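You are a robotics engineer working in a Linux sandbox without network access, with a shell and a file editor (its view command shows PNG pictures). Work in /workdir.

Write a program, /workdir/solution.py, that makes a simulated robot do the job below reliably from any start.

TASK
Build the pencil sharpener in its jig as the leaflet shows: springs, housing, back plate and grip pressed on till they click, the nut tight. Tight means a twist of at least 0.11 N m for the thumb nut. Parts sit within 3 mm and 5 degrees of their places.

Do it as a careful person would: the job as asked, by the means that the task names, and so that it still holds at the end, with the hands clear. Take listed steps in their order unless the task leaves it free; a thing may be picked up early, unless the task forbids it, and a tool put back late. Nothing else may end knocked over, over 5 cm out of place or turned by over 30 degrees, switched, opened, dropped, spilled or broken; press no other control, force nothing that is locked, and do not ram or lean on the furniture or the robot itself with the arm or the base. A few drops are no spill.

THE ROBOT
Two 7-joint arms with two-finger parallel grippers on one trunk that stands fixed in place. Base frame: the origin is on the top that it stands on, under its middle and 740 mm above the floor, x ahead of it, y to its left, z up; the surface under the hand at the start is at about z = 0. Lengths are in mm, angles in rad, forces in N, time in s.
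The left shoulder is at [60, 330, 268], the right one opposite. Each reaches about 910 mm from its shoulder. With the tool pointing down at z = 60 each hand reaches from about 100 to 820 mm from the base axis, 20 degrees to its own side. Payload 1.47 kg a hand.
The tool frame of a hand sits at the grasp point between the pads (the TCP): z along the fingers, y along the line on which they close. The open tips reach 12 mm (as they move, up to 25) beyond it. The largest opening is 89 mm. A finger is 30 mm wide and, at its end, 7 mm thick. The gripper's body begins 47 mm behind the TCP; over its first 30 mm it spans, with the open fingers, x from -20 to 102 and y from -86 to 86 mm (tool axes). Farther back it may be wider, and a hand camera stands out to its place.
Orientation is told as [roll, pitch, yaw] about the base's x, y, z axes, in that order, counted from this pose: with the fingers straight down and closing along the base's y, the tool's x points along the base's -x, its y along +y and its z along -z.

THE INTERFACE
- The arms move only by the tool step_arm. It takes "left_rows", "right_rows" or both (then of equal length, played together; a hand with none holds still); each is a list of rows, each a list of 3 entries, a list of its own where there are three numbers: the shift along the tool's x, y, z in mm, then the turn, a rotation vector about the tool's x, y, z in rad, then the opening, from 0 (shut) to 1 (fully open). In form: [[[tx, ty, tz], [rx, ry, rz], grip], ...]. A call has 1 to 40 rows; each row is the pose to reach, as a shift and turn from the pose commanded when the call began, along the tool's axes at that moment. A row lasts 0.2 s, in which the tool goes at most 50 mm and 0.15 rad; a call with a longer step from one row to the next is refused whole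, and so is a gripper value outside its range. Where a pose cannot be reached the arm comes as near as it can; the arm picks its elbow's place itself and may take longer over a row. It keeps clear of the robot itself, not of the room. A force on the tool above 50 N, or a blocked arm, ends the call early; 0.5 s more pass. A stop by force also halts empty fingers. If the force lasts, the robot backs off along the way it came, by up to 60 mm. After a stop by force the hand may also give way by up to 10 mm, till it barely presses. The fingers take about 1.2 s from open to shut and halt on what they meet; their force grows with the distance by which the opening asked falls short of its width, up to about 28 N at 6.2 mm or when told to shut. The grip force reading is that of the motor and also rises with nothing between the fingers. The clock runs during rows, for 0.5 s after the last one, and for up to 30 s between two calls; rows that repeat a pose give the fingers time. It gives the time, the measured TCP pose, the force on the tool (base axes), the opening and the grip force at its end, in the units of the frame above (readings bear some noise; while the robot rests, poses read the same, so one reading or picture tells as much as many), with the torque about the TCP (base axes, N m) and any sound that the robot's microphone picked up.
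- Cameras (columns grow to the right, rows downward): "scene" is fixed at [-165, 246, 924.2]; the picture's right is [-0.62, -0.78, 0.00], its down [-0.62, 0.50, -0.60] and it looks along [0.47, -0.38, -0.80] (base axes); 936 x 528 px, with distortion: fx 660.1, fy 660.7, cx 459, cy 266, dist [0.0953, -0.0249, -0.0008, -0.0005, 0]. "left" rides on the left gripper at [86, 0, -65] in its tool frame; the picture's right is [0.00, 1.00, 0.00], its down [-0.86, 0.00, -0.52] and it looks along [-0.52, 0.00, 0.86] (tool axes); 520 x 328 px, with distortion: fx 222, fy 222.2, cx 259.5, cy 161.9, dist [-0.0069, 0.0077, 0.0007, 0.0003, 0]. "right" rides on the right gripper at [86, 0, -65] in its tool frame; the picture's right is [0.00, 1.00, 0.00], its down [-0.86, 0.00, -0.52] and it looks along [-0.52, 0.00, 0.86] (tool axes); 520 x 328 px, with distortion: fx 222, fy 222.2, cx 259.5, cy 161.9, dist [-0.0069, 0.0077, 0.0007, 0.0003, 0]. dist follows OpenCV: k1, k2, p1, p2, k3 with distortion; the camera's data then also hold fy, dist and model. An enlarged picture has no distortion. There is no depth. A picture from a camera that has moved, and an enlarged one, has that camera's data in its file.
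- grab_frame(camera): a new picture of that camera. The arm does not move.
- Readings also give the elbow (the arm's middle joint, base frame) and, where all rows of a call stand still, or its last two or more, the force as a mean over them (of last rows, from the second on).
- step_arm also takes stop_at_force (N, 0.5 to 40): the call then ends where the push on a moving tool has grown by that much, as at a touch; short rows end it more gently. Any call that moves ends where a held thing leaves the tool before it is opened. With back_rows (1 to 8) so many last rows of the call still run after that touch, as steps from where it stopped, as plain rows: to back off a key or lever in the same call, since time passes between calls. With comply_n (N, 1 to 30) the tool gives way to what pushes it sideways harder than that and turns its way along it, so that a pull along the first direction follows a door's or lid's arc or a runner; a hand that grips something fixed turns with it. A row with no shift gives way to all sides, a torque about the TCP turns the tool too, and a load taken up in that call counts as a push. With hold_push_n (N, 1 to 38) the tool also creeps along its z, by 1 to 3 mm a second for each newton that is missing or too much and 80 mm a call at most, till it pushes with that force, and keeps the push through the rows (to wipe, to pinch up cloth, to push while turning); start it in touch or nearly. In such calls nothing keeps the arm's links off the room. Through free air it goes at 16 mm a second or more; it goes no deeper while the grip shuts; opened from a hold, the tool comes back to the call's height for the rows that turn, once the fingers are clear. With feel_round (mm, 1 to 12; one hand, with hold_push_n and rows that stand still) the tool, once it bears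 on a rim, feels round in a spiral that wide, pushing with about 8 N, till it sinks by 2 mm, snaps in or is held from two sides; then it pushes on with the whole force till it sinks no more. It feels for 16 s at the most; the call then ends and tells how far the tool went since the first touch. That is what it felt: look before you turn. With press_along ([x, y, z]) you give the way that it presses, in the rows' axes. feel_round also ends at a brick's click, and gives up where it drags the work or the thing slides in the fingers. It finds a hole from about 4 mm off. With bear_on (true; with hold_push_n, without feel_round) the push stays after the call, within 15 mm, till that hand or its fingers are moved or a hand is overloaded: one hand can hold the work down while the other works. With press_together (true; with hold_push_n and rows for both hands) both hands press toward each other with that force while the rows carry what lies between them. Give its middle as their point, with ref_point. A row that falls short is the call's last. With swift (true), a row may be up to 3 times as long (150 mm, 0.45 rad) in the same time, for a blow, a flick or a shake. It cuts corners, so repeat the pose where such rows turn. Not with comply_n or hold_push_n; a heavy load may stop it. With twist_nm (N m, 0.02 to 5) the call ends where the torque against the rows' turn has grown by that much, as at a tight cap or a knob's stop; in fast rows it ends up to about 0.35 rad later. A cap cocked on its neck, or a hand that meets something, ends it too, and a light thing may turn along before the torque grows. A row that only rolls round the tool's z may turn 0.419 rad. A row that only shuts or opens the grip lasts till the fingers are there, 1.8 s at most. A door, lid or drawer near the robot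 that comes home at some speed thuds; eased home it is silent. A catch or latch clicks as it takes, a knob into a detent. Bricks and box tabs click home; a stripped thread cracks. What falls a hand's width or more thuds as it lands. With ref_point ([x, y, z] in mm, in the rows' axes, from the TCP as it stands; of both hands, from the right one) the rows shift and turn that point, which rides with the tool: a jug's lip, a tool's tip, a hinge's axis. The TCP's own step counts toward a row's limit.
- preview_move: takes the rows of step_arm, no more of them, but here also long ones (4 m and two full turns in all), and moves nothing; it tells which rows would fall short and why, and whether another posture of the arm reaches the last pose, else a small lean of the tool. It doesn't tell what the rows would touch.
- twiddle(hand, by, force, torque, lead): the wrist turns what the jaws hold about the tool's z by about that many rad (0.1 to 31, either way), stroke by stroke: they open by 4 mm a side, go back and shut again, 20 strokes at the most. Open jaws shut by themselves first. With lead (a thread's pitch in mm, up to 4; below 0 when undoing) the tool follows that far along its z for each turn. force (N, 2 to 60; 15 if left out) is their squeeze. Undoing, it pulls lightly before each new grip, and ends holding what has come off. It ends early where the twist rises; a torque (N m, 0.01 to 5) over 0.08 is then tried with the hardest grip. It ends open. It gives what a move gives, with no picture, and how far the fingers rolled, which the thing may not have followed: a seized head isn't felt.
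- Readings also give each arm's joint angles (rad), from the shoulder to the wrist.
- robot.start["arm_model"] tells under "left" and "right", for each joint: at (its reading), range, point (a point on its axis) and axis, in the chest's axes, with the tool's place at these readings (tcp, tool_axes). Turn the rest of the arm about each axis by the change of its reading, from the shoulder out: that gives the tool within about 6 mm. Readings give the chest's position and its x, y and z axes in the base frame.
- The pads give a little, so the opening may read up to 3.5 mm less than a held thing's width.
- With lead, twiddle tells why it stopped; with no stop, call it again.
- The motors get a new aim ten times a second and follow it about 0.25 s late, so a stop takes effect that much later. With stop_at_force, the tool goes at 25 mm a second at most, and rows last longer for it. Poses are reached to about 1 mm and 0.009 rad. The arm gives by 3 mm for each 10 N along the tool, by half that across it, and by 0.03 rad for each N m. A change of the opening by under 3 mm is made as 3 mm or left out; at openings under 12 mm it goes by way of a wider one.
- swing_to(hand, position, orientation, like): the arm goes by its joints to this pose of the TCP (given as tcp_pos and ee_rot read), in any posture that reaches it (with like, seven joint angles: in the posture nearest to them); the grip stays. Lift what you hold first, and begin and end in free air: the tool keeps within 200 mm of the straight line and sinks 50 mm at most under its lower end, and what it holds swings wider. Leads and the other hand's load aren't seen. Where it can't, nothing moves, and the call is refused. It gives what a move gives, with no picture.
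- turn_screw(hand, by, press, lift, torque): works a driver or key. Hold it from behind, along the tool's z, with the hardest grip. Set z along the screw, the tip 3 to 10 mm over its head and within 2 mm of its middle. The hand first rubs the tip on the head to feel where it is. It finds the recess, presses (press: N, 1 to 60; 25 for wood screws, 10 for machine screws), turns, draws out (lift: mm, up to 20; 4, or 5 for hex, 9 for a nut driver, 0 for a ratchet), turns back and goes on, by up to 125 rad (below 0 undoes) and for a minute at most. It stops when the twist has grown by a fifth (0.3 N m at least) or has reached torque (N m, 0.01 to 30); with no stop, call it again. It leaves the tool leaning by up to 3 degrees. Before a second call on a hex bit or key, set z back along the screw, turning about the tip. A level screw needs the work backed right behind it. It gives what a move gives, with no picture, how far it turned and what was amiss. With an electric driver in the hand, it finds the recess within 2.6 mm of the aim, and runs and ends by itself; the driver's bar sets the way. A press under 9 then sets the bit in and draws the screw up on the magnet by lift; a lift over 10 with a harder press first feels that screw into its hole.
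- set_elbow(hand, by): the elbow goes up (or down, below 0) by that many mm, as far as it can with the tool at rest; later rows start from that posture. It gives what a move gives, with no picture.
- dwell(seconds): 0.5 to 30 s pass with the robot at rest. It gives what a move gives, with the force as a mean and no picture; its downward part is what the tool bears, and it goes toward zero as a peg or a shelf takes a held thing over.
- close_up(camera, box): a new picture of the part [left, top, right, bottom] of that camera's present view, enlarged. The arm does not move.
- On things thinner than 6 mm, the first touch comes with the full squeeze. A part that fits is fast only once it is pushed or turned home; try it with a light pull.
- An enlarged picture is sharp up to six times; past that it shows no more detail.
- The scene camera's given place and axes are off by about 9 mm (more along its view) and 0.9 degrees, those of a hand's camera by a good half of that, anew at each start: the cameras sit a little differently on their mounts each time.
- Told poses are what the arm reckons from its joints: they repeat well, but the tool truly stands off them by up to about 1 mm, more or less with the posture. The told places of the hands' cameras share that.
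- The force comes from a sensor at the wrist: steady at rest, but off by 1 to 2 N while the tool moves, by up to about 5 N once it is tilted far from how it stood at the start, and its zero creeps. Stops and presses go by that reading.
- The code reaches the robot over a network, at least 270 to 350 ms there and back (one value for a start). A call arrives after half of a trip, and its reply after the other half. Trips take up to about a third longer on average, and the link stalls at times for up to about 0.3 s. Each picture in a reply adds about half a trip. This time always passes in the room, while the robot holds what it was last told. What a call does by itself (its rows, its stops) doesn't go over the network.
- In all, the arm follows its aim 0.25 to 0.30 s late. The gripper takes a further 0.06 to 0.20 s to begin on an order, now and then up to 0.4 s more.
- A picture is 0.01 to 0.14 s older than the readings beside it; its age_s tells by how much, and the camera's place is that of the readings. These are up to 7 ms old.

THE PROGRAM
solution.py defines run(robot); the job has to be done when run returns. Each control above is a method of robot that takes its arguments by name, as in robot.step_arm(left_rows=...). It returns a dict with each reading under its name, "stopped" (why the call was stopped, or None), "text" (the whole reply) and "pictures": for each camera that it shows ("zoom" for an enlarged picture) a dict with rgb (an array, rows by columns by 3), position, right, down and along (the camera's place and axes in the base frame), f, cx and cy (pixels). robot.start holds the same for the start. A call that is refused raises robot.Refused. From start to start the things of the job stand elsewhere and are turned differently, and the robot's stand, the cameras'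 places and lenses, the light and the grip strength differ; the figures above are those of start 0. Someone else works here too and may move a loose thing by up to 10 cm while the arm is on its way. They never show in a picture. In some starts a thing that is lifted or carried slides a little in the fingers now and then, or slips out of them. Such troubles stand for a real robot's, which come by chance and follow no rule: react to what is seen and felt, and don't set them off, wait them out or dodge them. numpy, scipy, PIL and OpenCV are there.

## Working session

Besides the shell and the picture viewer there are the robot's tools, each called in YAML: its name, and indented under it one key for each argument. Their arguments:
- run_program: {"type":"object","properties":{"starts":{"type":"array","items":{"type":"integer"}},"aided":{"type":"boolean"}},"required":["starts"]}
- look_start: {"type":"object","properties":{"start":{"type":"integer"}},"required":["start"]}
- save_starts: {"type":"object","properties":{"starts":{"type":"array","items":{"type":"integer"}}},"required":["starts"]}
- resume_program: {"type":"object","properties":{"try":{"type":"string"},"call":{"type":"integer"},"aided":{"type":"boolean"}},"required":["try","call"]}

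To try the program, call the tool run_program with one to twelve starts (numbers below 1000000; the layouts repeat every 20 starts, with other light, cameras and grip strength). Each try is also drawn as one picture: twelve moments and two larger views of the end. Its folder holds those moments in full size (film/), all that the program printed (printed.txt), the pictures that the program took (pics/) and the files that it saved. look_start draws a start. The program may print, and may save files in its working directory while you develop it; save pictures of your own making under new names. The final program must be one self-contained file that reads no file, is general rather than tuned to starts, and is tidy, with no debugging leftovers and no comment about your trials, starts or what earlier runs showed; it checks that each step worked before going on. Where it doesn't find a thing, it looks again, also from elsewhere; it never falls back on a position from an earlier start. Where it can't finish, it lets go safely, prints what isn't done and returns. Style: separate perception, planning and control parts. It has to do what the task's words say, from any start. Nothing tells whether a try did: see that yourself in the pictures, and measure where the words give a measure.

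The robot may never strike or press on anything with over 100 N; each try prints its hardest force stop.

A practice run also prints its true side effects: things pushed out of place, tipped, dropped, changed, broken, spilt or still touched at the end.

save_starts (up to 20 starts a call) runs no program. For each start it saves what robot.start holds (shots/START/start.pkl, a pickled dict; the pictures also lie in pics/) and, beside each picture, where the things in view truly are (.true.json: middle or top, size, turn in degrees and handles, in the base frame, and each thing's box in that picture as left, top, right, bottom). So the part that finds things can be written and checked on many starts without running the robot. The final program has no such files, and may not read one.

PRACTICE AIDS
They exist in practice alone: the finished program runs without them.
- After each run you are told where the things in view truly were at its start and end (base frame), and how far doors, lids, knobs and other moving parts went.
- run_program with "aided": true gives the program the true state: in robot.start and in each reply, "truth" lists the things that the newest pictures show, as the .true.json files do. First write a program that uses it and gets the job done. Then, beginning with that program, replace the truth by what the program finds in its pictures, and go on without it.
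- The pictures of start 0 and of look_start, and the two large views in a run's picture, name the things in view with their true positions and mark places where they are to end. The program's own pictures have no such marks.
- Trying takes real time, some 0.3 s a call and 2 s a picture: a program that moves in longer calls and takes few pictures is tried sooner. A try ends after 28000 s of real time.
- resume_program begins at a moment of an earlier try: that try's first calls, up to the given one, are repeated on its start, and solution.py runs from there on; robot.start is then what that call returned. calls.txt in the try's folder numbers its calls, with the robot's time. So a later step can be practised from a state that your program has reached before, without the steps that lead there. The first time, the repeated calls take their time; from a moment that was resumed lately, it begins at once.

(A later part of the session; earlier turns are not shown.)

```bash
cd /workdir && cat src/40_plan.py
```

```text
# =============================================================================
# Planning
# =============================================================================

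def polar(base, hand):
    """A hand pose about an arm's base: radius, azimuth, height, turn (0 with the camera outermost) and lean."""
    dx, dy = hand[:2, 3] - base
    azimuth, heading = np.arctan2(dy, dx), yaw_of(hand)
    return np.array([np.hypot(dx, dy), azimuth, hand[2, 3], wrap(heading - azimuth - np.pi), lean_of(flat(yaw=-heading) @ hand)])


def from_polar(base, radius, azimuth, z, turn=0.0, lean=0.0):
    return flat(*base, 0, azimuth) @ flat(radius, 0, z, np.pi + turn) @ leaning(lean)


def turned(base, pose, turn):
    """An upright hand at that pose's place, with this turn."""
    return from_polar(base, *polar(base, pose)[:3], turn)


def drawn_back(hand, height):
    return hand @ flat(z=height / hand[2, 2])


def over_table(hand, opening):
    """The hand's pose, raised if any of the hand would be under the table's top."""
    lowest = apply(hand, [(x, 0, box[4]) for box in hand_boxes(opening) for x in box[:2]])[:, 2].min()
    return shifted(hand, dz=max(0.0, TABLE_HEIGHT - lowest))


def finger_tips(hand, opening):
    across = [side * (opening / 2 + thickness) for side in (-1, 1) for thickness in (0, 7)]
    return apply(hand, list(product((-PAD_HALF_WIDTH, PAD_HALF_WIDTH), across, [-finger_reach(opening)])))


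class Kinematics:
    """An arm's joints.  The arm is always kept with its elbow straight above the line from its base to its wrist."""

    FREE = [0, 1, 3, 4, 5, 6]
    SHOULDER, ELBOW, WRIST = 1, 3, 5

    def __init__(self, model, chest):
        self.rest, self.limits = np.array(model["at"]), np.array(model["range"])
        self.points, self.axes = np.add(model["point"], chest), unit(np.array(model["axis"]))
        self.hand = rigid(Rotation.from_matrix(np.transpose(model["tool_axes"]) * TOOL_AXES).as_matrix(), np.add(model["tcp"], chest))
        self.base = self.points[0, :2]

    def chain(self, angles):
        """The hand's pose, and each joint's place and axis."""
        pose, points, axes = np.eye(4), [], []
        for point, axis, turn in zip(self.points, self.axes, Rotation.from_rotvec(self.axes * np.c_[angles - self.rest]).as_matrix()):
            points.append(apply(pose, point))
            axes.append(pose[:3, :3] @ axis)
            pose = pose @ rigid(turn, point - turn @ point)
        return pose @ self.hand, np.array(points), np.array(axes)

    def skeleton(self, angles):
        """Points along the arm from the shoulder to the hand."""
        hand, points, _ = self.chain(angles)
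        knots = [*points[[self.SHOULDER, self.ELBOW, self.WRIST]], *apply(hand, [(0, 0, 220), (-60, 0, 80), (0, 0, 30)])]
        return np.vstack([np.linspace(a, b, 8) for a, b in zip(knots, knots[1:])])

    def solve(self, goal, overbend=0.0):
        """The joint angles for a hand pose, or None; the elbow may be taken to bend that much beyond its limit."""
        _, azimuth, _, turn, _ = polar(self.base, goal)
        angles = np.array([azimuth * np.sign(self.axes[0, 2]), 0.0, 0.0, 2.0, 0.0, 1.15, 0.0])
        angles[6] = turn * np.sign(self.chain(angles)[2][6, 2])
        for _ in range(40):
            pose, points, axes = self.chain(angles)
            miss = np.r_[goal[:3, 3] - pose[:3, 3], 300 * to_vector(goal @ inverse(pose))[3:]]
            if np.abs(miss).max() < 0.2:
                angles[[4, 6]] = wrap(angles[[4, 6]])
                highest = self.limits[:, 1] + overbend * np.eye(7)[self.ELBOW]
                return angles if ((angles > self.limits[:, 0] + 0.02) & (angles < highest - 0.02)).all() else None
            jacobian = np.c_[np.cross(axes, pose[:3, 3] - points), 300 * axes][self.FREE].T
            step = jacobian.T @ np.linalg.solve(jacobian @ jacobian.T + 100 * np.eye(6), miss)
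            angles[self.FREE] += step / max(1.0, 3 * np.abs(step).max())
        return None


class Obstacles:
    """Points that a hand has to keep away from, given in clouds with a margin each."""

    def __init__(self, clouds):
        self.points = np.vstack([points for points, _ in clouds])
        self.margins = np.concatenate([np.full(len(points), margin) for points, margin in clouds])

    def room(self, boxes, hands, enough=10.0):
        """The least distance beyond the margins from a hand at any of these poses; its boxes are taller than any thing.

        A hand that leans far is tried higher up as well, as it might pass under the points.
        """
        boxes = np.array(boxes)
        low, high = boxes[:, [0, 2, 4]], boxes[:, [1, 3, 4]] + (0, 0, 150)
        least = enough
        for hand in (shifted(hand, dz=dz) for hand in hands for dz in range(0, 1 if tilt_of(hand) < 0.7 else 61, 15)):
            local = apply(inverse(hand), self.points)
            near = np.maximum(low.min(0) - local, local - high.max(0)).max(1) < self.margins + least
            if near.any():
                outside = np.maximum(low - local[near, None], local[near, None] - high).clip(0)
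                gaps = np.linalg.norm(outside, axis=2).min(1)
                least = min(least, float((gaps - self.margins[near] - (gaps == 0)).min()))
            if least < 0:
                break
        return least

    def spare(self, skeleton, radius=55.0):
        """Whether an arm's links between the elbow and the hand keep clear of all but its own shoulder."""
        tall = (self.points[:, 2] > 200) & (np.linalg.norm(self.points[:, :2] - skeleton[0, :2], axis=1) > 100)
        links = skeleton[8:24]
        return bool((np.linalg.norm(links[:, None] - self.points[tall], axis=2) - self.margins[tall] > radius).all())


class Way:
    """From where a hand is to a goal: straight moves up to a height, stops round the arm's base, straight moves down.

    To get past the trunk, the hand may go round in a lane: tucked in or stretched out, at a given radius from the base.
    """

    def __init__(self, arm, goal, height, lane):
        self.base, self.height, self.lane, self.slow = arm.base, height, lane, False
        self.rise, self.descent = self.ramp(arm.aim), self.ramp(goal)[::-1]
        first, last = polar(self.base, self.rise[-1]), polar(self.base, self.descent[0])
        self.places = np.linspace(first, last, 2 + int(abs(last[1] - first[1]) / 1.2))
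        if lane:
            self.places = np.array([first, *((lane, *place[1:]) for place in self.places), last])
        self.stops = [from_polar(self.base, *place) for place in self.places]

    def ramp(self, hand):
        """From a pose up to where the arm can swing; very near its base or far from it, the hand backs out the way it points."""
        radius, azimuth, z, turn, lean = polar(self.base, hand)
        height = max(z, self.height)
        lifted = shifted(hand, dz=min(height - z, 120)) if 260 < radius < 670 else drawn_back(hand, min(height - z, 40 if radius < 670 else 20))
        radius, turn = np.clip(polar(self.base, lifted)[0], 260, 700 - 0.4 * height), np.clip(turn, -2.95, 2.95)
        return [lifted, from_polar(self.base, radius, azimuth, height, turn, lean if 0 < lean < 0.65 else 0.0)]

    def slowed(self, bulge, turn):
        """The same way by close stops for straight moves, bulging to one side; the hand swings to this turn for them, and back."""
        places = np.vstack([self.places[0], *(np.linspace(a, b, 6)[1:] for a, b in zip(self.places, self.places[1:]))])
        side = unit((self.stops[-1] - self.stops[0])[[1, 0], 3] * (1, -1))
        stops = [turned(self.base, shifted(from_polar(self.base, *place), *bulge * np.sin(angle) * side), turn) @ leaning(place[4])
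                 for place, angle in zip(places, np.linspace(0, np.pi, len(places)))]
        way = copy(self)
        way.stops, way.slow = [self.stops[0], *stops, self.stops[-1]], True
        return way

    def risk(self, things, load):
        """Grows with the height, with the length, and most with the stretch on which the part hangs over other things."""
        points = np.array([(stop @ load.held)[:2, 3] for stop in steps_along(self.stops[1:-1], 10, 9)])
        over = things.query(points)[0] < min(load.pick.part.shape.radius, 40) + 12
        return self.height + np.linalg.norm(np.diff(points, axis=0), axis=1) @ (over[1:] + 0.15)


@dataclass
class Pick:
    """A way to take a part; turn is that between the part as it lies and its look-alike that the grasp refers to."""
    arm: object
    part: Part
    grasp: Grasp
    turn: float
    to_fit: bool
    cost: float

    def hand(self, pose):
        return pose @ flat(yaw=self.turn) @ self.grasp.hand

    def hover(self, pose, top):
        """The hand drawn back from its grasp, with the tips well over that height."""
        hand = self.hand(pose)
        return drawn_back(hand, top + 25 - finger_tips(hand, self.grasp.width)[:, 2].min())


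@dataclass
class Load:
    """A part in a hand: how it was taken, its pose in the hand's frame then and now, and how often it was tried in its seat.

    doubt is how much lower it may hang if the camera has lost track of it.  bumped tells that it met something over the table.
    """
    pick: Pick
    taken: np.ndarray
    held: np.ndarray
    tries: int = 0
    doubt: float = 0.0
    bumped: bool = False

    @property
    def ready(self):
        """Whether the part is held as it has to be to be fitted.  The spindle can't stand on the table, and is fitted as it is held."""
        if self.pick.part is SPINDLE:
            return tilt_of(SPINDLE.stance(self.held)) < 0.3
        slide = self.held @ self.pick.grasp.hand
        spot = inverse(self.pick.grasp.hand) @ flat(self.pick.grasp.x, self.pick.grasp.y, self.pick.grasp.tip)
        askew = self.doubt or tilt_of(slide) > 0.1 or distance(slide @ spot, spot) > 3.5
        return self.pick.to_fit and self.tries < 2 and not askew

    @property
    def pose(self):
        return self.pick.arm.pose @ self.held

    @property
    def box(self):
        corners = apply(self.held, self.pick.part.shape.corners)
        (x0, y0, z0), (x1, y1, _) = corners.min(0), corners.max(0)
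        return x0, x1, y0, y1, z0 - self.doubt

    def hand_for(self, pose):
        """The hand's pose that brings the part there; the hand stays upright unless the part has tipped in it."""
        return pose @ inverse(self.held if tilt_of(self.held) > 0.03 else upright(self.held))


def rescues(part, pose):
    """Grasps for a part that has fallen over; the more upright and gently it can be set down, the less they cost."""
    ways, costs, floor = [], [], max(TABLE_HEIGHT, part.shape.heights(pose).min())

    def frame(spot):
        return inverse(pose) @ flat(*spot[:2, 3], max(floor, spot[2, 3] - 14), yaw_of(spot))

    for waist in part.waists:
        spot = pose @ flat(waist.x, waist.y, waist.tip, waist.yaw)
        if abs(spot[2, 1]) < 0.27:
            ways += [Grasp(0, 0, 0.6, waist.width, 0, aside, lean, gape, frame(spot)) for gape in (12, 5)
                     for lean, aside in ((-1.1, -16), (0.47, 13), (0.65, 13), (0, 0), (0, 13), (0, -13))]
    if part.turns == ROUND and abs(pose[2, 2]) < 0.2:
        lengthwise = frame(pose @ from_vector([0, 0, part.shape.height / 2, np.pi / 2, 0, 0]))
        ways += [Grasp(0, 0, 0.6, part.shape.height, yaw, aside, 0, 8, lengthwise) for yaw in (0, np.pi) for aside in (0, 14, -14)]
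    for grasp in ways:
        stance = part.stance(inverse(grasp.hand))
        drop = distance(over_table(stance @ grasp.hand, grasp.width), stance @ grasp.hand)
        costs.append(2 * tilt_of(stance) + drop / 10 - grasp.gape / 10)
    return list(zip(ways, np.subtract(costs, min(costs, default=0))))


class Planner:
    """Chooses grasps, ways, places to look from and places to set a part down."""

    # Lean, aside and gape of a grasp.  Wide open, the fingers reach farther round the robot's base.
    SLANTS = ([(lean, aside, 12) for lean, aside in ((0, 0), (0.15, 8), (0.3, 12), (0.45, 13), (0.6, 14), (0.3, 7), (0.36, 4), (0.4, 1))]
              + [(0.5, aside, gape) for aside in (12, 10.5, 9, 8, 7, 6, 4.5, 3, 1, -1) for gape in (45, 90)])
    MOST_TURN = 2.85

    def __init__(self, world, builder, helper):
        self.world, self.builder, self.helper = world, builder, helper
        self.refused, self.bumps, self.parking, self.parked = [], [], {}, {}
        for arm in (builder, helper):
            self.choose_parking(arm)

    def choose_parking(self, arm):
        """Finds a pose high up and inside the work area for an arm to wait in."""
        for azimuth in (0, 0.4, -0.4, 0.8, -0.8):
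            self.parking[arm] = from_polar(arm.base, 260, azimuth, 600)
            self.parked[arm] = arm.joints.skeleton(arm.joints.solve(self.parking[arm]))
            if self.world.holds(self.parked[arm]):
                return

    def obstacles(self, arm, margin=0.0, without=()):
        """The things on the table, the robot's stand, and the other arm where it is parked."""
        clouds = [(apply(pose, shape.tops), margin) for shape, pose in self.world.bodies(*without)]
        clouds += [(apply(pose, shape.tops), 0.0) for shape, pose in self.world.stand]
        return Obstacles(clouds + [(self.parked[self.helper if arm is self.builder else self.builder], 60.0)])

    def has_room(self, arm, angles, obstacles):
        """Whether the elbow and the hand stay inside the work area, and the links clear of the obstacles."""
        skeleton = arm.joints.skeleton(angles)
        return self.world.holds(skeleton) and obstacles.spare(skeleton)

    def can_stand(self, arm, hand, overbend=0.0):
        angles = arm.joints.solve(hand, overbend)
        return angles is not None and self.has_room(arm, angles, self.obstacles(arm, without=self.world.poses))

    def reaches(self, arm, hand, opening=30.0):
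        """Near its base an arm gets a little farther in than its usual posture allows; the finger tips are kept off the bases."""
        if any(np.linalg.norm(finger_tips(hand, opening) - (*each.base, 58), axis=1).min() < 82 for each in self.parked):
            return False
        if any(arm is who and distance(hand, pose) < 12 and np.trace(hand @ inverse(pose)) > 3.985 for who, pose in self.refused):
            return False
        return abs(polar(arm.base, hand)[3]) < self.MOST_TURN and self.can_stand(arm, hand, 0.135)

    def can_shut(self, hand, width):
        """Whether the finger tips, which come forward as they shut, stay off the arms' feet: squares that bulge in front."""
        tips = np.vstack([finger_tips(hand, width)[:, :2] - each.base for each in self.parked])
        return np.abs(tips).max(1).min() > 51 and np.linalg.norm(tips - (16, 0), axis=1).min() > 55

    def route(self, arm, goal, boxes, ready, load):
        """A clear way to a pose, or None.  An empty hand takes the lowest one; a part is carried low and over bare table.

        The hand fills the boxes up to the last stop, and the ready ones from there on.
        """
        obstacles, lowest = self.obstacles(arm, 12.0), min(box[4] for box in boxes + ready)
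        levels = (60, 100, 150, 220, 290)[0 if load else 1:] if LEAFLET in self.world.poses else (290,)
        ways = [Way(arm, goal, level - lowest, lane) for lane in (0, 185, 235, 400) for level in levels]
        if load:
            things = cKDTree(obstacles.points[:, :2])
            slow = [way.slowed(bulge, turn) for way in ways for turn in way.places[[-1, 0], 3]
                    for bulge in ([0] if way.lane else (0, 40, -40, 80, -80, 120, -120))]
            ways = sorted(slow, key=lambda way: (way.lane > 0, way.risk(things, load))) + ways
        cramped = []
        for way in ways:
            descent = way.descent[:1] + steps_along(way.descent, 30, 0.3)
            if obstacles.room(ready, descent) > 0 and self.can_swing(arm, way.stops, boxes, obstacles):
                if obstacles.room(boxes, steps_along(way.rise, 30, 0.3)) > 0:
                    return way
                cramped.append(way)
        return max(cramped, key=lambda way: way.height, default=None)

    def can_swing(self, arm, stops, boxes, obstacles):
        """Whether the arm keeps clear as it goes by its joints from one of these poses to the next."""
        if obstacles.room(boxes, stops) <= 0:
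            return False
        postures = [arm.joints.solve(stop) for stop in stops]
        if any(angles is None for angles in postures):
            return False
        passed = [angles for a, b in zip(postures, postures[1:]) for angles in np.linspace(a, b, 3 + int(np.abs(b - a).max() / 0.12))[1:]]
        return (obstacles.room(boxes, (arm.joints.chain(angles)[0] for angles in passed)) > 0
                and all(self.has_room(arm, angles, obstacles) for angles in passed[::-2]))

    def options(self, part, pose, to_fit):
        """All ways to take a part: by the builder as it has to be held to be fitted, or else by either arm in any way."""
        arms = [self.builder] if part is SPINDLE else [self.builder, self.helper]
        turns = np.arange(part.turns) * 2 * np.pi / part.turns
        if part.turns == ROUND:
            turns += polar(self.builder.base, pose)[1] - yaw_of(pose)
        if tilt_of(pose) > 0.6:
            turns, holds = [0.0], [] if to_fit else [(arm, grasp, cost) for grasp, cost in rescues(part, pose) for arm in arms]
        elif to_fit or part is SPINDLE:
            seat = self.world.frame @ part.seat
            usable = [grasp for grasp in part.grasps if self.reaches(self.builder, seat @ grasp.hand)]
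            holds = [(self.builder, grasp, 0.8 * rank) for rank, grasp in enumerate(usable[:1] if part.turns > 1 else usable)]
        else:
            own = [*part.handles, *part.grasps] if part.turns == 1 else part.handles or part.grasps[:1]
            holds = [(arm, replace(grasp, lean=lean, aside=aside, gape=gape), 0.7 * (grasp.width < 10) + 3 * lean
                      + max(0.0, (PAD_HALF_WIDTH - aside) * np.tan(lean) - 1.5) / 2 + (gape - 12) / 150)
                     for arm in arms for grasp in own for lean, aside, gape in self.SLANTS]
        picks = [Pick(arm, part, grasp, turn, to_fit, cost) for arm, grasp, cost in holds for turn in turns]
        for pick in picks:
            hand = pick.hand(pose)
            pick.cost += 0.25 * abs(polar(pick.arm.base, hand)[3]) + 3 * (pick.arm is self.helper)
            pick.cost += sum(0.8 for arm, refused in self.refused if arm is pick.arm and distance(refused, hand) < 70)
            pick.cost += sum(1.5 for bump in self.bumps if distance(bump, hand) < 25 and abs(bump[:3, 1] @ hand[:3, 1]) > 0.98)
        return sorted(picks, key=lambda pick: pick.cost)

    def best_pick(self, part, pose, to_fit):
        """The cheapest way to take a part at that pose, a tight one costing more; None if there is none."""
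        obstacles = {arm: self.obstacles(arm, without=[part]) for arm in (self.builder, self.helper)}
        itself = Obstacles([(apply(pose, points), 0.0) for points in (part.shape.tops, part.shape.corners)])
        best = None
        for pick in self.options(part, pose, to_fit):
            if best and pick.cost > best.cost:
                break
            boxes, hands = hand_boxes(pick.grasp.opening), [pick.hand(pose), pick.hover(pose, part.shape.heights(pose).max())]
            room = obstacles[pick.arm].room(boxes, hands)
            pick.cost += 0.3 * max(0.0, 8 - room)
            if (room > 2 and (not best or pick.cost < best.cost) and itself.room(boxes, hands[:1]) > 1
                    and distance(over_table(hands[0], pick.grasp.width), hands[0]) < 0.5
                    and self.can_shut(hands[0], pick.grasp.width) and self.reaches(pick.arm, hands[0], pick.grasp.opening)):
                best = pick
        return best

    def pick(self, part):
        pose = self.world.poses[part]
        return self.best_pick(part, pose, True) or self.best_pick(part, pose, False)

    def ahead(self, part):
        """The planner for the time when this part's turn has come."""
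        later = copy(self)
        later.world = self.world.foreseen(part)
        return later

    def hemmed_in(self, part):
        """Whether a part that stands by the builder's base is much easier to take now than with more built next to it."""
        if self.world.holder(part) is BLOCK or distance_across(self.world.poses.get(part, self.world.frame), flat(*self.builder.base)) > 150:
            return False
        now, later = self.pick(part), self.ahead(part).pick(part)
        return now is not None and (later is None or later.cost > now.cost + 1)

    def spots(self, load):
        """Hand poses at which to set the held part down so that the builder can take it well; near and roomy ones first."""
        arm, part, table = load.pick.arm, load.pick.part, self.world.table
        obstacles = self.obstacles(arm)
        taken = cKDTree(np.vstack([obstacles.points[obstacles.points[:, 2] < 130, :2], *(bump[:2, 3] for bump in self.bumps)]))
        cells = grid(table.min(0), table.max(0), 20)
        radii = np.linalg.norm(cells - self.builder.base, axis=1)
        apart = np.min([np.linalg.norm(cells - pose[:2, 3], axis=1) for _, pose in self.world.stand], axis=0)
        room = taken.query(cells)[0]
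        usable = (Delaunay(table).find_simplex(cells) >= 0) & (radii > 235) & (radii < 640) & (apart > 170) & (room > 25)
        costs = np.linalg.norm(cells - arm.aim[:2, 3], axis=1) - 6 * room.clip(0, 25 + part.shape.radius)
        stance, later = flat(yaw=yaw_of(arm.aim)) @ part.stance(load.held), self.ahead(part)
        middle = apply(stance, part.shape.corners).mean(0)[:2]
        for dearest, count in ((0.65, 60), (3.0, 300)):
            for cell, eighth in product(cells[usable][np.argsort(costs[usable])[:count]], (0, 1, -1, 2, -2, 3, -3, 4)):
                pose = flat(*cell, 0, eighth * np.pi / 4) @ flat(*-middle) @ stance
                hand = over_table(load.hand_for(pose), load.pick.grasp.width)
                if (taken.query(apply(pose, part.shape.tops)[:, :2])[0].min() > 15
                        and obstacles.room(hand_boxes(load.pick.grasp.width + 12), [hand]) > 6 and self.reaches(arm, hand)):
                    again = later.best_pick(part, pose, tilt_of(pose) < 0.6)
                    if again and again.cost < dearest:
                        yield hand

    def viewpoints(self, cells, wanted):
        """Poses from which the builder's camera sees most of the wanted cells of the table, best first."""
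        arm, options = self.builder, []
        focal, centre, _ = arm.lens
        bodies = self.world.stand + self.world.bodies(LEAFLET, *STEPS)
        for radius, azimuth in ((r, a) for r in (290, 400, 520) for a in np.arange(-2.4, 2.5, 0.4)):
            for turn in (-2.4, -1.2, 0.0, 1.2, 2.4):
                hand = from_polar(arm.base, radius, azimuth, Arm.LOOKOUT_HEIGHT, turn)
                if (apply(inverse(self.world.frame), hand[:3, 3]) < (*World.AREA[1] + 50, np.inf)).all():
                    camera = hand @ arm.mount
                    local = apply(inverse(camera), cells)
                    pixels = centre + focal * local[:, :2] / np.maximum(local[:, 2:], 1.0)
                    seen = ((pixels > (15, 15)) & (pixels < (505, 225))).all(1) & (np.linalg.norm(local, axis=1) < 640)
                    seen[seen] = ~hidden(cells[seen], camera[:3, 3], bodies)
                    options.append((hand, seen))
        return [hand for hand, seen in sorted(options, key=lambda option: -wanted[option[1]].sum())]

    def open_places(self, arm):
        """Poses with much room round them, for a hand that finds no way on from where it is."""
        azimuth, turn = polar(arm.base, self.parking[arm])[1], np.clip(polar(arm.base, arm.aim)[3], -2.8, 2.8)
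        return [from_polar(arm.base, radius, azimuth, z, turn) for z in (220, 330) for radius in (300, 400)]

    def views_round(self, arm, place):
        """For each of three sides, the poses from which an arm's camera can look at a place, near ones first."""
        radius, azimuth = polar(arm.base, place)[:2]
        return [[from_polar(arm.base, max(radius, 240), azimuth + aside, z, turn) for z in (190, 250) for aside in (0, -0.25, 0.25)]
                for turn in (0.0, -1.9, 1.9)]

    def calibration_views(self, arm):
        """Poses round the jig that show it from all sides."""
        above = self.world.frame @ flat(-21, 0, max(160, self.world.top + 50), np.pi)
        return [above @ flat(0, side) for side in (-130, 130)] + [turned(arm.base, above, turn) for turn in (-2.3, -0.75, 0.8, 2.35)]

    def over_nut(self, turn):
        """The builder's pose with the fingers beside the thumb nut, clear of the crank."""
        return turned(self.builder.base, self.world.frame @ flat(z=NUT.seat[2, 3] + 5.5 + finger_reach(24)), turn)

    def crank_stop(self):
        """The helper's way to where its shut fingers lie in the crank's path, and the turn and angle of a stroke clear of it."""
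        frame, helper = self.world.frame, self.helper
        for azimuth, lift in product((1.48, 1.1, 1.85, 0.7), (60, 0, 120)):
            stop = frame @ flat(yaw=azimuth) @ flat(39, 0, 100) @ leaning(-1.2) @ flat(z=finger_reach(0), yaw=-np.pi / 2)
            way = [shifted(stop @ flat(z=90), dz=lift), stop @ flat(z=90), stop]
            obstacles = self.obstacles(helper, 5.0, [JIG, *self.world.fitted])
            if (all(self.can_stand(helper, pose) for pose in way)
                    and self.can_swing(helper, [helper.aim, way[0]], hand_boxes(0), obstacles)):
                towards = wrap(yaw_of(frame) + azimuth - polar(self.builder.base, frame)[1])
                first, last = max((towards - 1.1, -2.8), (2.8, towards + 1.1), key=lambda span: span[0] - span[1])
                return way, first, min(2.2, first - last)
        return None
```

```bash
cd /workdir && cat src/50_control.py; cat src/36_fallen.py src/38_world.py
```

```text
# =============================================================================
# Control
# =============================================================================

class Setback(Exception):
    """Something went wrong in a step, which is then begun again."""


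class Unreachable(Setback):
    """The arm can't get to a pose."""


class Stuck(Exception):
    """A step can't be done."""


class Arm:
    """One arm with its gripper and camera.  It keeps count of the pose last commanded, as rows start from that."""

    ROW_SHIFT, CARRYING_SHIFT, ROW_TURN, ROWS = 45.0, 24.0, 0.14, 40
    LOOKOUT_HEIGHT = 330.0

    def __init__(self, robot, side):
        self.robot, self.side = robot, side
        self.reading = robot.start
        self.joints = Kinematics(robot.start["arm_model"][side], robot.start["chest position"])
        self.base = self.joints.base
        self.aim, self.grip = self.pose, 1.0
        picture = robot.start["pictures"][side]
        self.told_mount = inverse(self.pose) @ rigid(camera_axes(picture), picture["position"])
        self.mount, self.calibrated = self.told_mount, False
        self.lens = picture["f"], np.array([picture["cx"], picture["cy"]]), np.array(picture["rgb"].shape[1::-1])
        self.load_width = None
        self.sounds = []

    def read(self, name):
        return np.array(self.reading[f"{self.side}_{name}"], float)

    @property
    def pose(self):
        return rigid(Rotation.from_euler("xyz", self.read("ee_rot")).as_matrix(), self.read("tcp_pos"))

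    @property
    def opening(self):
        return float(self.read("grip_width"))

    def call(self, control, **arguments):
        """Orders a move; returns why it was stopped, or None."""
        try:
            self.reading = getattr(self.robot, control)(**arguments)
        except self.robot.Refused as refusal:
            raise Unreachable(f"the {self.side} arm refused a move: {refusal}") from refusal
        if self.reading.get("heard"):
            self.sounds.append(self.reading["heard"])
        return self.reading["stopped"]

    def check_load(self):
        if self.load_width is not None and self.opening < self.load_width - min(3.5, self.load_width / 2):
            self.load_width = None
            raise Setback("the part slipped out of the fingers")

    def rows(self, poses):
        steps = [to_vector(inverse(self.aim) @ pose) for pose in poses]
        return {f"{self.side}_rows": [[(TOOL_AXES * s[:3]).tolist(), (TOOL_AXES * s[3:]).tolist(), self.grip] for s in steps]}

    def can_follow(self, poses):
        """Whether the joints, and the robot's own body, let the hand pass through these poses."""
        path = steps_along([self.aim, *poses], self.ROW_SHIFT, self.ROW_TURN)[:self.ROWS]
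        return "every row is in reach" in self.robot.preview_move(**self.rows(path))["text"]

    def follow(self, poses, stride=ROW_SHIFT, **options):
        """Moves through the poses in straight lines; returns why the move ended early, or None."""
        path = steps_along([self.aim, *poses], stride, self.ROW_TURN)
        for first in range(0, len(path), self.ROWS):
            part = path[first:first + self.ROWS]
            stopped = self.call("step_arm", **self.rows(part), **options)
            if not stopped and distance(self.pose, part[-1]) > 15:
                stopped = "the arm fell short"
            self.aim = nearest_on([self.aim, *part], self.pose) if stopped else part[-1]
            self.check_load()
            if stopped:
                return stopped
        return None

    def go(self, poses, **options):
        """A move that has to get through."""
        stopped = self.follow(poses, **options)
        if stopped:
            raise Setback(f"a move of the {self.side} arm ended early: {stopped}")

    def swing(self, goal):
        """Goes by the joints, into the posture with the elbow straight above the line from the base to the hand."""
        like = self.joints.solve(goal)
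        stopped = self.call("swing_to", hand=self.side, position=goal[:3, 3].tolist(), like=None if like is None else like.tolist(),
                            orientation=Rotation.from_matrix(goal[:3, :3]).as_euler("xyz").tolist())
        self.aim = self.pose if stopped else goal
        self.check_load()
        if stopped:
            raise Setback(f"a swing of the {self.side} arm ended early: {stopped}")

    def arrive(self, goal, wiggle=0.025):
        """Comes to the pose from a little above and aside in yaw, since very small steps are not made."""
        for _ in range(3):
            stopped = self.follow([goal @ flat(0, 0, 3.5, wiggle), goal], stop_at_force=6)
            miss = to_vector(inverse(goal) @ self.pose)
            if stopped or (np.hypot(*miss[:2]) < 0.3 and np.abs(miss[3:]).max() < 0.006):
                break
            self.aim = self.pose

    def open_to(self, width):
        self.grip, self.load_width = float(np.clip(width / FULL_OPENING, 0, 1)), None
        self.call("step_arm", **self.rows([self.aim]))

    def press(self, most=30.0, step=3.0):
        """Pushes straight down till there is a click, and eases off; tells whether it clicked.

        The arm bends outwards as it pushes, so the aim leans inwards to match.
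        """
        start, rest, heard = self.pose, self.read("ft_force"), len(self.sounds)
        outward = unit(start[:2, 3] - self.base)
        for _ in range(9):
            force = self.read("ft_force") - rest
            if "snap" in self.sounds[heard:] or force[2] > most:
                break
            drift = self.pose[:2, 3] - start[:2, 3] - 0.15 * force[:2]
            self.follow([shifted(self.aim, *(-0.25 * step * outward - 0.7 * drift), -step)] * 2)
        self.follow([shifted(start, dz=self.pose[2, 3] - start[2, 3] - 0.5)])
        return "snap" in self.sounds[heard:]

    def roll(self, angle, **options):
        """Shuts the fingers and turns about the hand's axis, anticlockwise as seen from above."""
        self.grip = 0.0
        turns = np.r_[np.zeros(7), np.linspace(0, angle, 2 + int(abs(angle) / 0.405))[1:]]
        rows = [[[0, 0, 0], [0, 0, -turn], self.grip] for turn in turns.tolist()]
        stopped = self.call("step_arm", **{f"{self.side}_rows": rows}, **options)
        self.aim = self.pose
        return stopped

    def twiddle(self, angle, lead, torque):
        stopped = self.call("twiddle", hand=self.side, by=angle, lead=lead, torque=torque)
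        self.aim, self.grip = self.pose, self.opening / FULL_OPENING
        return stopped

    def picture(self, box):
        picture = self.robot.close_up(camera=self.side, box=[float(v) for v in box])["pictures"]["zoom"]
        hand = rigid(camera_axes(picture) @ self.told_mount[:3, :3].T, self.read("tcp_pos"))
        return View(picture, hand, self.mount, self.opening)

    def picture_of(self, points, margin=4.0):
        """The largest picture that holds these points."""
        focal, centre, size = self.lens
        local = apply(inverse(self.pose @ self.mount), points)
        pixels = (centre + focal * local[:, :2] / np.maximum(local[:, 2:], 1.0)).clip(0, size)
        low, high = pixels.min(0) - margin, pixels.max(0) + margin
        span = size * np.clip(((high - low) / size).max(), 1 / 6, 1)
        corner = ((low + high - span) / 2).clip(0, size - span)
        return self.picture([*corner, *(corner + span)])

    def whole_picture(self):
        return self.picture([0, 0, *self.lens[2]])

    def panorama(self):
        """Enlarged pictures of all that lies above the fingers in the camera's view."""
        return [self.picture([left, top, left + 200, top + 126]) for top in (0, 114) for left in (0, 160, 320)]


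def camera_axes(picture):
    return Rotation.from_matrix(np.c_[picture["right"], picture["down"], picture["along"]]).as_matrix()


def nearest_on(path, pose):
    """The pose on the path that lies nearest to the given one."""
    options = []
    for a, b in zip(path, path[1:]):
        run = b[:3, 3] - a[:3, 3]
        options.append(between(a, b, np.clip((pose[:3, 3] - a[:3, 3]) @ run / (run @ run + 1e-9), 0, 1)))
    return min(options, key=lambda option: np.linalg.norm(to_vector(inverse(option) @ pose) * [1, 1, 1, 30, 30, 30]))


class StrayEdges:
    """The edges in a view that no known body explains: for eight directions, how far each pixel is from the nearest one."""

    def __init__(self, view, known, ignored):
        gx, gy, light = view.slopes(1.0)
        doubled = (gx * gx - gy * gy).sum(2) + 2j * (gx * gy).sum(2)
        edges = (np.abs(doubled) > (0.025 * light) ** 2) & (view.free_of(ignored) > 0)
        traces = [EdgeTrace(view, shape, pose, known, 0) for shape, pose in known]
        pixels = np.vstack([trace.pixels for trace in traces]).round().astype(int)
        normals = np.vstack([trace.normals for trace in traces]) @ (1, 1j)
        self.view, self.gaps = view, np.zeros((8, *edges.shape), np.float32)
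        for gaps, turn in zip(self.gaps, np.exp(-0.25j * np.pi * np.arange(8))):
            explained = np.zeros(edges.shape, np.uint8)
            explained[tuple(pixels[np.abs(np.angle(normals ** 2 * turn)) < 1.4].T[::-1])] = 1
            stray = edges & (np.abs(np.angle(doubled * turn)) < 0.6) & (cv2.dilate(explained, np.ones((9, 9))) == 0)
            gaps[:] = cv2.distanceTransform(np.uint8(~stray), cv2.DIST_L2, 3)
        self.pixels = np.argwhere(self.gaps.min(0) == 0)[:, ::-1]

    def match(self, edges, poses, width):
        """For each pose: the weight of the edge points that fall near stray edges, and of those that are in view."""
        points, tangents, _, radius, weights = (column.astype(np.float32) for column in edges)
        near = self.view.contains(self.view.project(apply_all(poses, points.mean(0))), -40)
        local = (inverse(self.view.pose) @ poses[near]).astype(np.float32).transpose(0, 2, 1)
        places = points @ local[:, :3, :3] + local[:, 3:, :3]
        normals = unit(np.cross(tangents @ local[:, :3, :3], places))
        places += radius[:, None] * normals
        scale = self.view.focal / np.maximum(places[..., 2:], 1.0)
        column, row = (self.view.centre + scale * places[..., :2]).clip(0, self.view.size - 1).round().astype(int).T
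        direction = np.round(np.arctan2(normals[..., 1], normals[..., 0]) * 8 / np.pi).astype(int).T % 8
        sums = np.zeros((2, len(poses)))
        sums[:, near] = weights @ np.exp(-self.gaps[direction, row, column] / (width * scale.T[0])), weights @ self.view.clear[row, column]
        return sums

    def scatter(self, part, levels, random, count):
        """Random poses in which a part rests at one of these levels, aslant if above the table, and touches a stray edge."""
        level, rests = random.choice(levels, count), part.shape.rests
        stances = rests[(random.normal((0, 0, 0.5), 1, (count, 3)) @ rests[:, 2, :3].T).argmax(1)]
        poses = (from_vector(np.outer(level > 3, (0, 0, 0, 1, 1, 0)) * random.normal(0, 0.25, (count, 6)))
                 @ from_vector(np.outer(random.uniform(-np.pi, np.pi, count), (0, 0, 0, 0, 0, 1))) @ stances)
        poses[:, 2, 3] += level
        touching = apply_all(poses, random.choice(part.shape.edges[0], count))
        poses[:, :3, 3] += self.view.onto_plane(random.choice(self.pixels, count), touching[:, 2:]) - touching
        return poses


def fallen_guesses(strays, part, levels):
    """Rough poses for a part that may lie in any way: many random ones climb towards the stray edges, and the best are kept."""
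    shape, random, free = part.shape, np.random.default_rng(0), float(max(levels) > 3)
    usable = np.flatnonzero((shape.edges[3] < 1) | ~shape.edges[2].any(1))
    edges = [column[usable[np.linspace(0, len(usable) - 1, 90).astype(int)]] for column in shape.edges]
    size, total = np.ptp(shape.corners, axis=0).max(), sum(len(stray.pixels) for stray in strays)

    def scores(poses, width):
        near, seen = np.sum([stray.match(edges, poses, width) for stray in strays], 0)
        return near / np.maximum(seen, (1 + free) * edges[4].sum())

    widths = np.geomspace(1 + size / 25, 0.6, 16)
    seeds = [stray.scatter(part, levels, random, 1 + 10000 * len(stray.pixels) // total) for stray in strays * 6]
    poses = np.vstack(seeds)[np.argsort(-np.concatenate([scores(batch, widths[0]) for batch in seeds]))[:400]]
    for width in widths:
        tries = np.repeat(poses, 16, 0)
        steps = from_vector(random.normal(0, width, (len(tries), 6)) * (1, 1, free, 2 * free / size, 2 * free / size, 2 / size))
        steps[::16] = np.eye(4)
        centres = apply_all(tries, shape.middle)
        steps[:, :3, 3] += centres - apply_all(steps[:, :3, :3] @ np.eye(3, 4), centres)
        tries = steps @ tries
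        tries[:, 2, 3] -= (tries[:, 2, :3] @ shape.corners.T + tries[:, 2, 3:]).min(1).clip(None, 0)
        rating = scores(tries, width).reshape(-1, 16)
        poses = tries[16 * np.arange(len(poses)) + rating.argmax(1)][np.argsort(-rating.max(1))]
    guesses = []
    for pose in poses:
        if all(np.abs(apply(pose - other, [(0, 0, 0), (0, 0, size)])).max() > size / 3 for other in guesses):
            guesses.append(pose)
    return guesses[:10]


def search_fallen(views, part, levels, known, ignored):
    """The best fit for a part that may lie in any way at one of these levels over the table, among the known bodies.

    Above the table a fit is freer to match anything, and counts a little less; so does one that is upside down.
    """
    shape, slack = part.shape, 2.0 if max(levels) > 3 else 0.3
    strays = [stray for stray in (StrayEdges(view, known, ignored) for view in views) if len(stray.pixels)]

    def fitted(pose):
        fit = examine(views, shape, pose, part.turns, known, slack)
        share = share_in_view(views, shape, fit.pose, known) * (shape.heights(fit.pose).min() > -1.5)
        return replace(fit, score=fit.score * min(1.0, 1.6 * share) * (1 - 0.04 * slack - 0.05 * (tilt_of(fit.pose) > 2.6)))

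    best = best_of(map(fitted, fallen_guesses(strays, part, levels) if strays else []))
    return best_of([best, *map(fitted, look_alikes(shape, best.pose, part.turns))])


class World:
    """Where the things stand, which parts are still on their pegs, and which are in the jig."""

    AREA = np.array([(-280, -580), (220, 520)])
    ROOM_ENDS = (350, 540)
    SEEN = 0.3

    def __init__(self, bases):
        self.stand = [(TRUNK, flat())] + [(ARM_BASE, flat(*base)) for base in bases]
        self.poses, self.last_seen, self.pegged, self.fitted = {}, {}, list(PEGS), []
        self.table, self.touched = np.zeros((0, 2)), set()

    @property
    def frame(self):
        """The jig's frame, or a place ahead of the robot as long as the jig isn't found."""
        return self.poses.get(JIG, flat(280))

    @property
    def top(self):
        """The height of what is built so far."""
        return max(self.poses[part][2, 3] + part.shape.height for part in [JIG, *self.fitted])

    def holds(self, skeleton):
        """Whether an arm keeps well off the walls beyond the table, or at least no nearer to them than its shoulder."""
        points = apply(inverse(self.frame), skeleton)[:, :2]
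        return bool((points < np.maximum(self.ROOM_ENDS, points[0] + 20)).all())

    def bodies(self, *without):
        return [(thing.shape, pose) for thing, pose in self.poses.items() if thing not in without]

    def around(self, pose, *without):
        """The bodies that may hide something at this place."""
        return [(shape, at) for shape, at in self.stand + self.bodies(LEAFLET, *without) if distance(at, pose) < shape.radius + 140]

    def members(self, thing):
        """The thing itself and what sits fast on it."""
        riders = {BLOCK: self.pegged, JIG: [part for part in self.fitted if part not in TURNING]}
        return [thing] + riders.get(thing, [])

    def shape(self, thing):
        """A thing's shape with all that sits fast on it."""
        if thing is BLOCK:
            return joined([(BLOCK.shape, flat())] + [(part.shape, PEGS[part]) for part in self.pegged])
        if thing is JIG and self.fitted:
            return joined([(part.shape, inverse(self.frame) @ self.poses[part]) for part in self.members(JIG)])
        return thing.shape

    def holder(self, part):
        return BLOCK if part in self.pegged else part

    def loose(self):
        """The things that stand on the table by themselves, the largest first."""
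        things = [BLOCK] + [part for part in STEPS if part not in self.pegged + self.fitted]
        return sorted(things, key=lambda thing: -len(thing.shape.tops) * thing.shape.spacing ** 2)

    def put(self, thing, pose):
        """Notes where a thing is; what is on the block or in the jig goes with it."""
        if thing is BLOCK:
            self.poses.update({part: pose @ PEGS[part] for part in self.pegged})
        if thing is JIG:
            self.poses.update({part: pose @ inverse(self.frame) @ self.poses[part] for part in self.fitted})
        self.poses[thing] = self.last_seen[thing] = pose
        if abs(pose[2, 3]) < 3:
            self.table = np.r_[self.table, apply(pose, thing.shape.corners[::3])[:, :2]]

    def forget(self, thing):
        for member in self.members(thing):
            self.poses.pop(member, None)

    def lift(self, part):
        """Notes that a part is in a hand."""
        self.forget(part)
        self.pegged = [other for other in self.pegged if other is not part]

    def foreseen(self, part):
        """The world as it will be when this part's turn has come."""
        later = copy(self)
        later.fitted = STEPS[:STEPS.index(part)]
        later.poses = {**self.poses, **{other: self.frame @ other.seat for other in later.fitted}}
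        return later

    def cells(self):
        """Points all over the part of the table where things may stand."""
        return apply(self.frame, at_height(grid(*self.AREA, 25), 0))

    def seek(self, thing, views):
        """The best fit for a thing that stands somewhere on the table."""
        cells = self.cells()[:, :2]
        fit = search(views, self.shape(thing), thing.turns, cells.min(0), cells.max(0), self.stand + self.bodies())
        return replace(fit, pose=thing.shape.on_table(fit.pose))

    def seek_fallen(self, part, views, place=None):
        """The best fit for a part that may also lie on its side, or on the things near a place."""
        known, ignored = self.bodies(LEAFLET), self.stand + [(LEAFLET.shape, self.poses[LEAFLET])] * (LEAFLET in self.poses)
        tops = np.vstack([apply(pose, shape.tops) for shape, pose in known])
        tops = [] if place is None else tops[np.linalg.norm(tops[:, :2] - place[:2, 3], axis=1) < 110, 2]
        return best_of([self.seek(part, views), *(search_fallen(views, part, levels, known, ignored) for levels in ([0], tops) if len(levels))])

    def review(self, views):
        """Forgets the loose things that these views don't show where they were."""
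        for thing in self.loose():
            if thing in self.poses:
                shape, pose = self.shape(thing), self.poses[thing]
                others = self.around(pose, *self.members(thing))
                if share_in_view(views, shape, pose, others) > 0.8:
                    fit = examine(views, shape, pose, thing.turns, others)
                    if fit.score < 0.8 * thing.sure or distance(fit.pose, pose) > 6:
                        self.forget(thing)

    def locate(self, thing, views, doubt):
        """Measures a thing's place from near by, given how far off it may be; tells whether it is there."""
        shape, pose = self.shape(thing), self.poses[thing]
        spread = (doubt, doubt, 0.1, 1e-4, 1e-4, 1e-4 if thing.turns == ROUND and tilt_of(pose) < 0.1 else 0.03 * doubt)
        widths = (2.5, 1.5, 0.8, 0.4, 0.2, 0.2)[0 if doubt > 2 else 1:]
        fit = refine(views, shape, pose, spread, self.around(pose, *self.members(thing)), widths, flat(*pose[:3, 3]))
        if fit.score > self.SEEN:
            self.put(thing, fit.pose)
        return fit.score > self.SEEN

    def locate_jig(self, views, extra):
        others = extra + [(part.shape, self.poses[part]) for part in self.fitted if part in TURNING]
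        fit = refine(views, self.shape(JIG), self.frame, (0.7, 0.7, 0.3, 1e-4, 1e-4, 0.003), others, (0.8, 0.4, 0.2, 0.2))
        if fit.score > self.SEEN:
            self.put(JIG, upright(fit.pose))

    def locate_fitted(self, part, views, extra):
        """Measures how a part sits in the jig.  The spindle leans in its bush and turns by itself."""
        pose = self.poses[part]
        others = extra + self.around(pose, part)
        if part is SPINDLE:
            fit, *turned = (refine(views, part.shape, pose @ flat(yaw=turn), (0.4, 0.4, 0.05, 0.015, 0.015, 0.1), others,
                                   (1.2, 0.8, 0.4, 0.2, 0.15), pivot=pose @ flat(z=10)) for turn in (0, -0.25, 0.25))
            fit = best_of(turned) if best_of(turned).score > fit.score + 0.02 else fit
        else:
            spread = (0.5, 0.5, 0.05, 1e-4, 1e-4, 1e-4 if part.turns == ROUND else 0.03)
            fit = refine(views, part.shape, pose, spread, others, (0.8, 0.4, 0.2, 0.2))
        if fit.score > 0.9 * part.sure:
            self.poses[part] = fit.pose
        if part is SPINDLE and ROLLER in self.fitted:
            self.poses[ROLLER] = self.target(ROLLER, SPINDLE, 28)

    def seated(self, part, views):
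        """Whether the views show a part in its seat."""
        pose = self.poses[part]
        spread = (1, 1, 0.3, 0.015, 0.03 if part is CRANK else 0.015, 1e-4 if part.turns == ROUND else 0.05)
        fit = refine(views, part.shape, pose, spread, self.around(pose, part))
        if fit.score < self.SEEN or distance(fit.pose, pose) > 2.2:
            return False
        if part not in (CRANK, NUT):
            self.locate_fitted(part, views, [])
        return True

    def locate_crank(self, views):
        """Finds which way the crank points; gives the angle from its place, or None."""
        seat = self.frame @ CRANK.seat
        others = self.around(seat, CRANK, GRIP)
        shape = joined([(CRANK.shape, flat())] + [(GRIP.shape, inverse(CRANK.seat) @ GRIP.seat)] * (GRIP in self.fitted))
        guesses = likeliest(views, shape, [seat @ flat(yaw=yaw) for yaw in np.arange(0, 2 * np.pi, 0.1)], others, 4)
        fit = best_of(refine(views, shape, guess, (0.5, 0.5, 0.3, 0.005, 0.03, 0.1), others) for guess in guesses)
        if fit.score < self.SEEN:
            return None
        self.poses[CRANK] = flat(*fit.pose[:2, 3], seat[2, 3], yaw_of(fit.pose))
        self.poses.update({part: self.poses[CRANK] @ inverse(CRANK.seat) @ part.seat for part in (NUT, GRIP) if part in self.fitted})
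        return wrap(yaw_of(fit.pose) - yaw_of(seat))

    def locate_held(self, part, grasp, held, views):
        """A part's pose in the hand's frame, and whether it has slid from how it was held.

        It slides in the plane of the pads, and any way but down takes more proof.
        """
        hand = views[0].hand
        pose, pivot = hand @ held, hand @ flat(-grasp.aside, 0, 6 - finger_reach(grasp.width))
        others, twist = self.around(pose, part), 1e-4 if part.turns == ROUND else 0.1
        firm = refine(views, part.shape, pose, (1, 1, 0.2, 0.003, 0.01, twist if part is SPINDLE else twist / 5), others, pivot=pivot)

        def slides(shifts, drops, tips):
            return [shifted(pivot @ flat(x) @ leaning(tip) @ inverse(pivot) @ pose, dz=-drop) for x, drop, tip in product(shifts, drops, tips)]

        def credit(fit):
            shift = apply(fit.pose, part.shape.middle) - apply(pose, part.shape.middle)
            return fit.score - 0.06 - np.clip(0.02 * (np.hypot(*shift[:2]) + max(0.0, shift[2])), 0.02, 0.2)

        guesses = slides([0], (0, 5), (0, -0.2, 0.2))
        if firm.score < 0.5:
            guesses += likeliest(views, part.shape, slides((-6, 0, 6), range(0, 36, 5), np.linspace(-0.9, 0.9, 13)), others, 6)
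        loose = max((refine(views, part.shape, guess, (3, 1, 3, 0.003, 0.12, twist), others, (2, 1.2, 0.8, 0.4, 0.2, 0.2), pivot)
                     for guess in guesses), key=credit)
        slid = credit(loose) > firm.score
        fit = loose if slid else firm
        return replace(fit, pose=inverse(hand) @ fit.pose), slid

    def target(self, part, base, height):
        """Where a part has to go, judged by the part that it meets on its way down from that height."""
        seat = self.frame @ part.seat
        met, last = (self.poses[other] @ inverse(other.seat) @ part.seat for other in (base, part.halts[-1][1]))
        turns_with_it = part.turns != ROUND and part.halts[-1][1].turns != ROUND
        return flat(*apply(met, (0, 0, height / 2))[:2], seat[2, 3], yaw_of(last if turns_with_it else seat))
```

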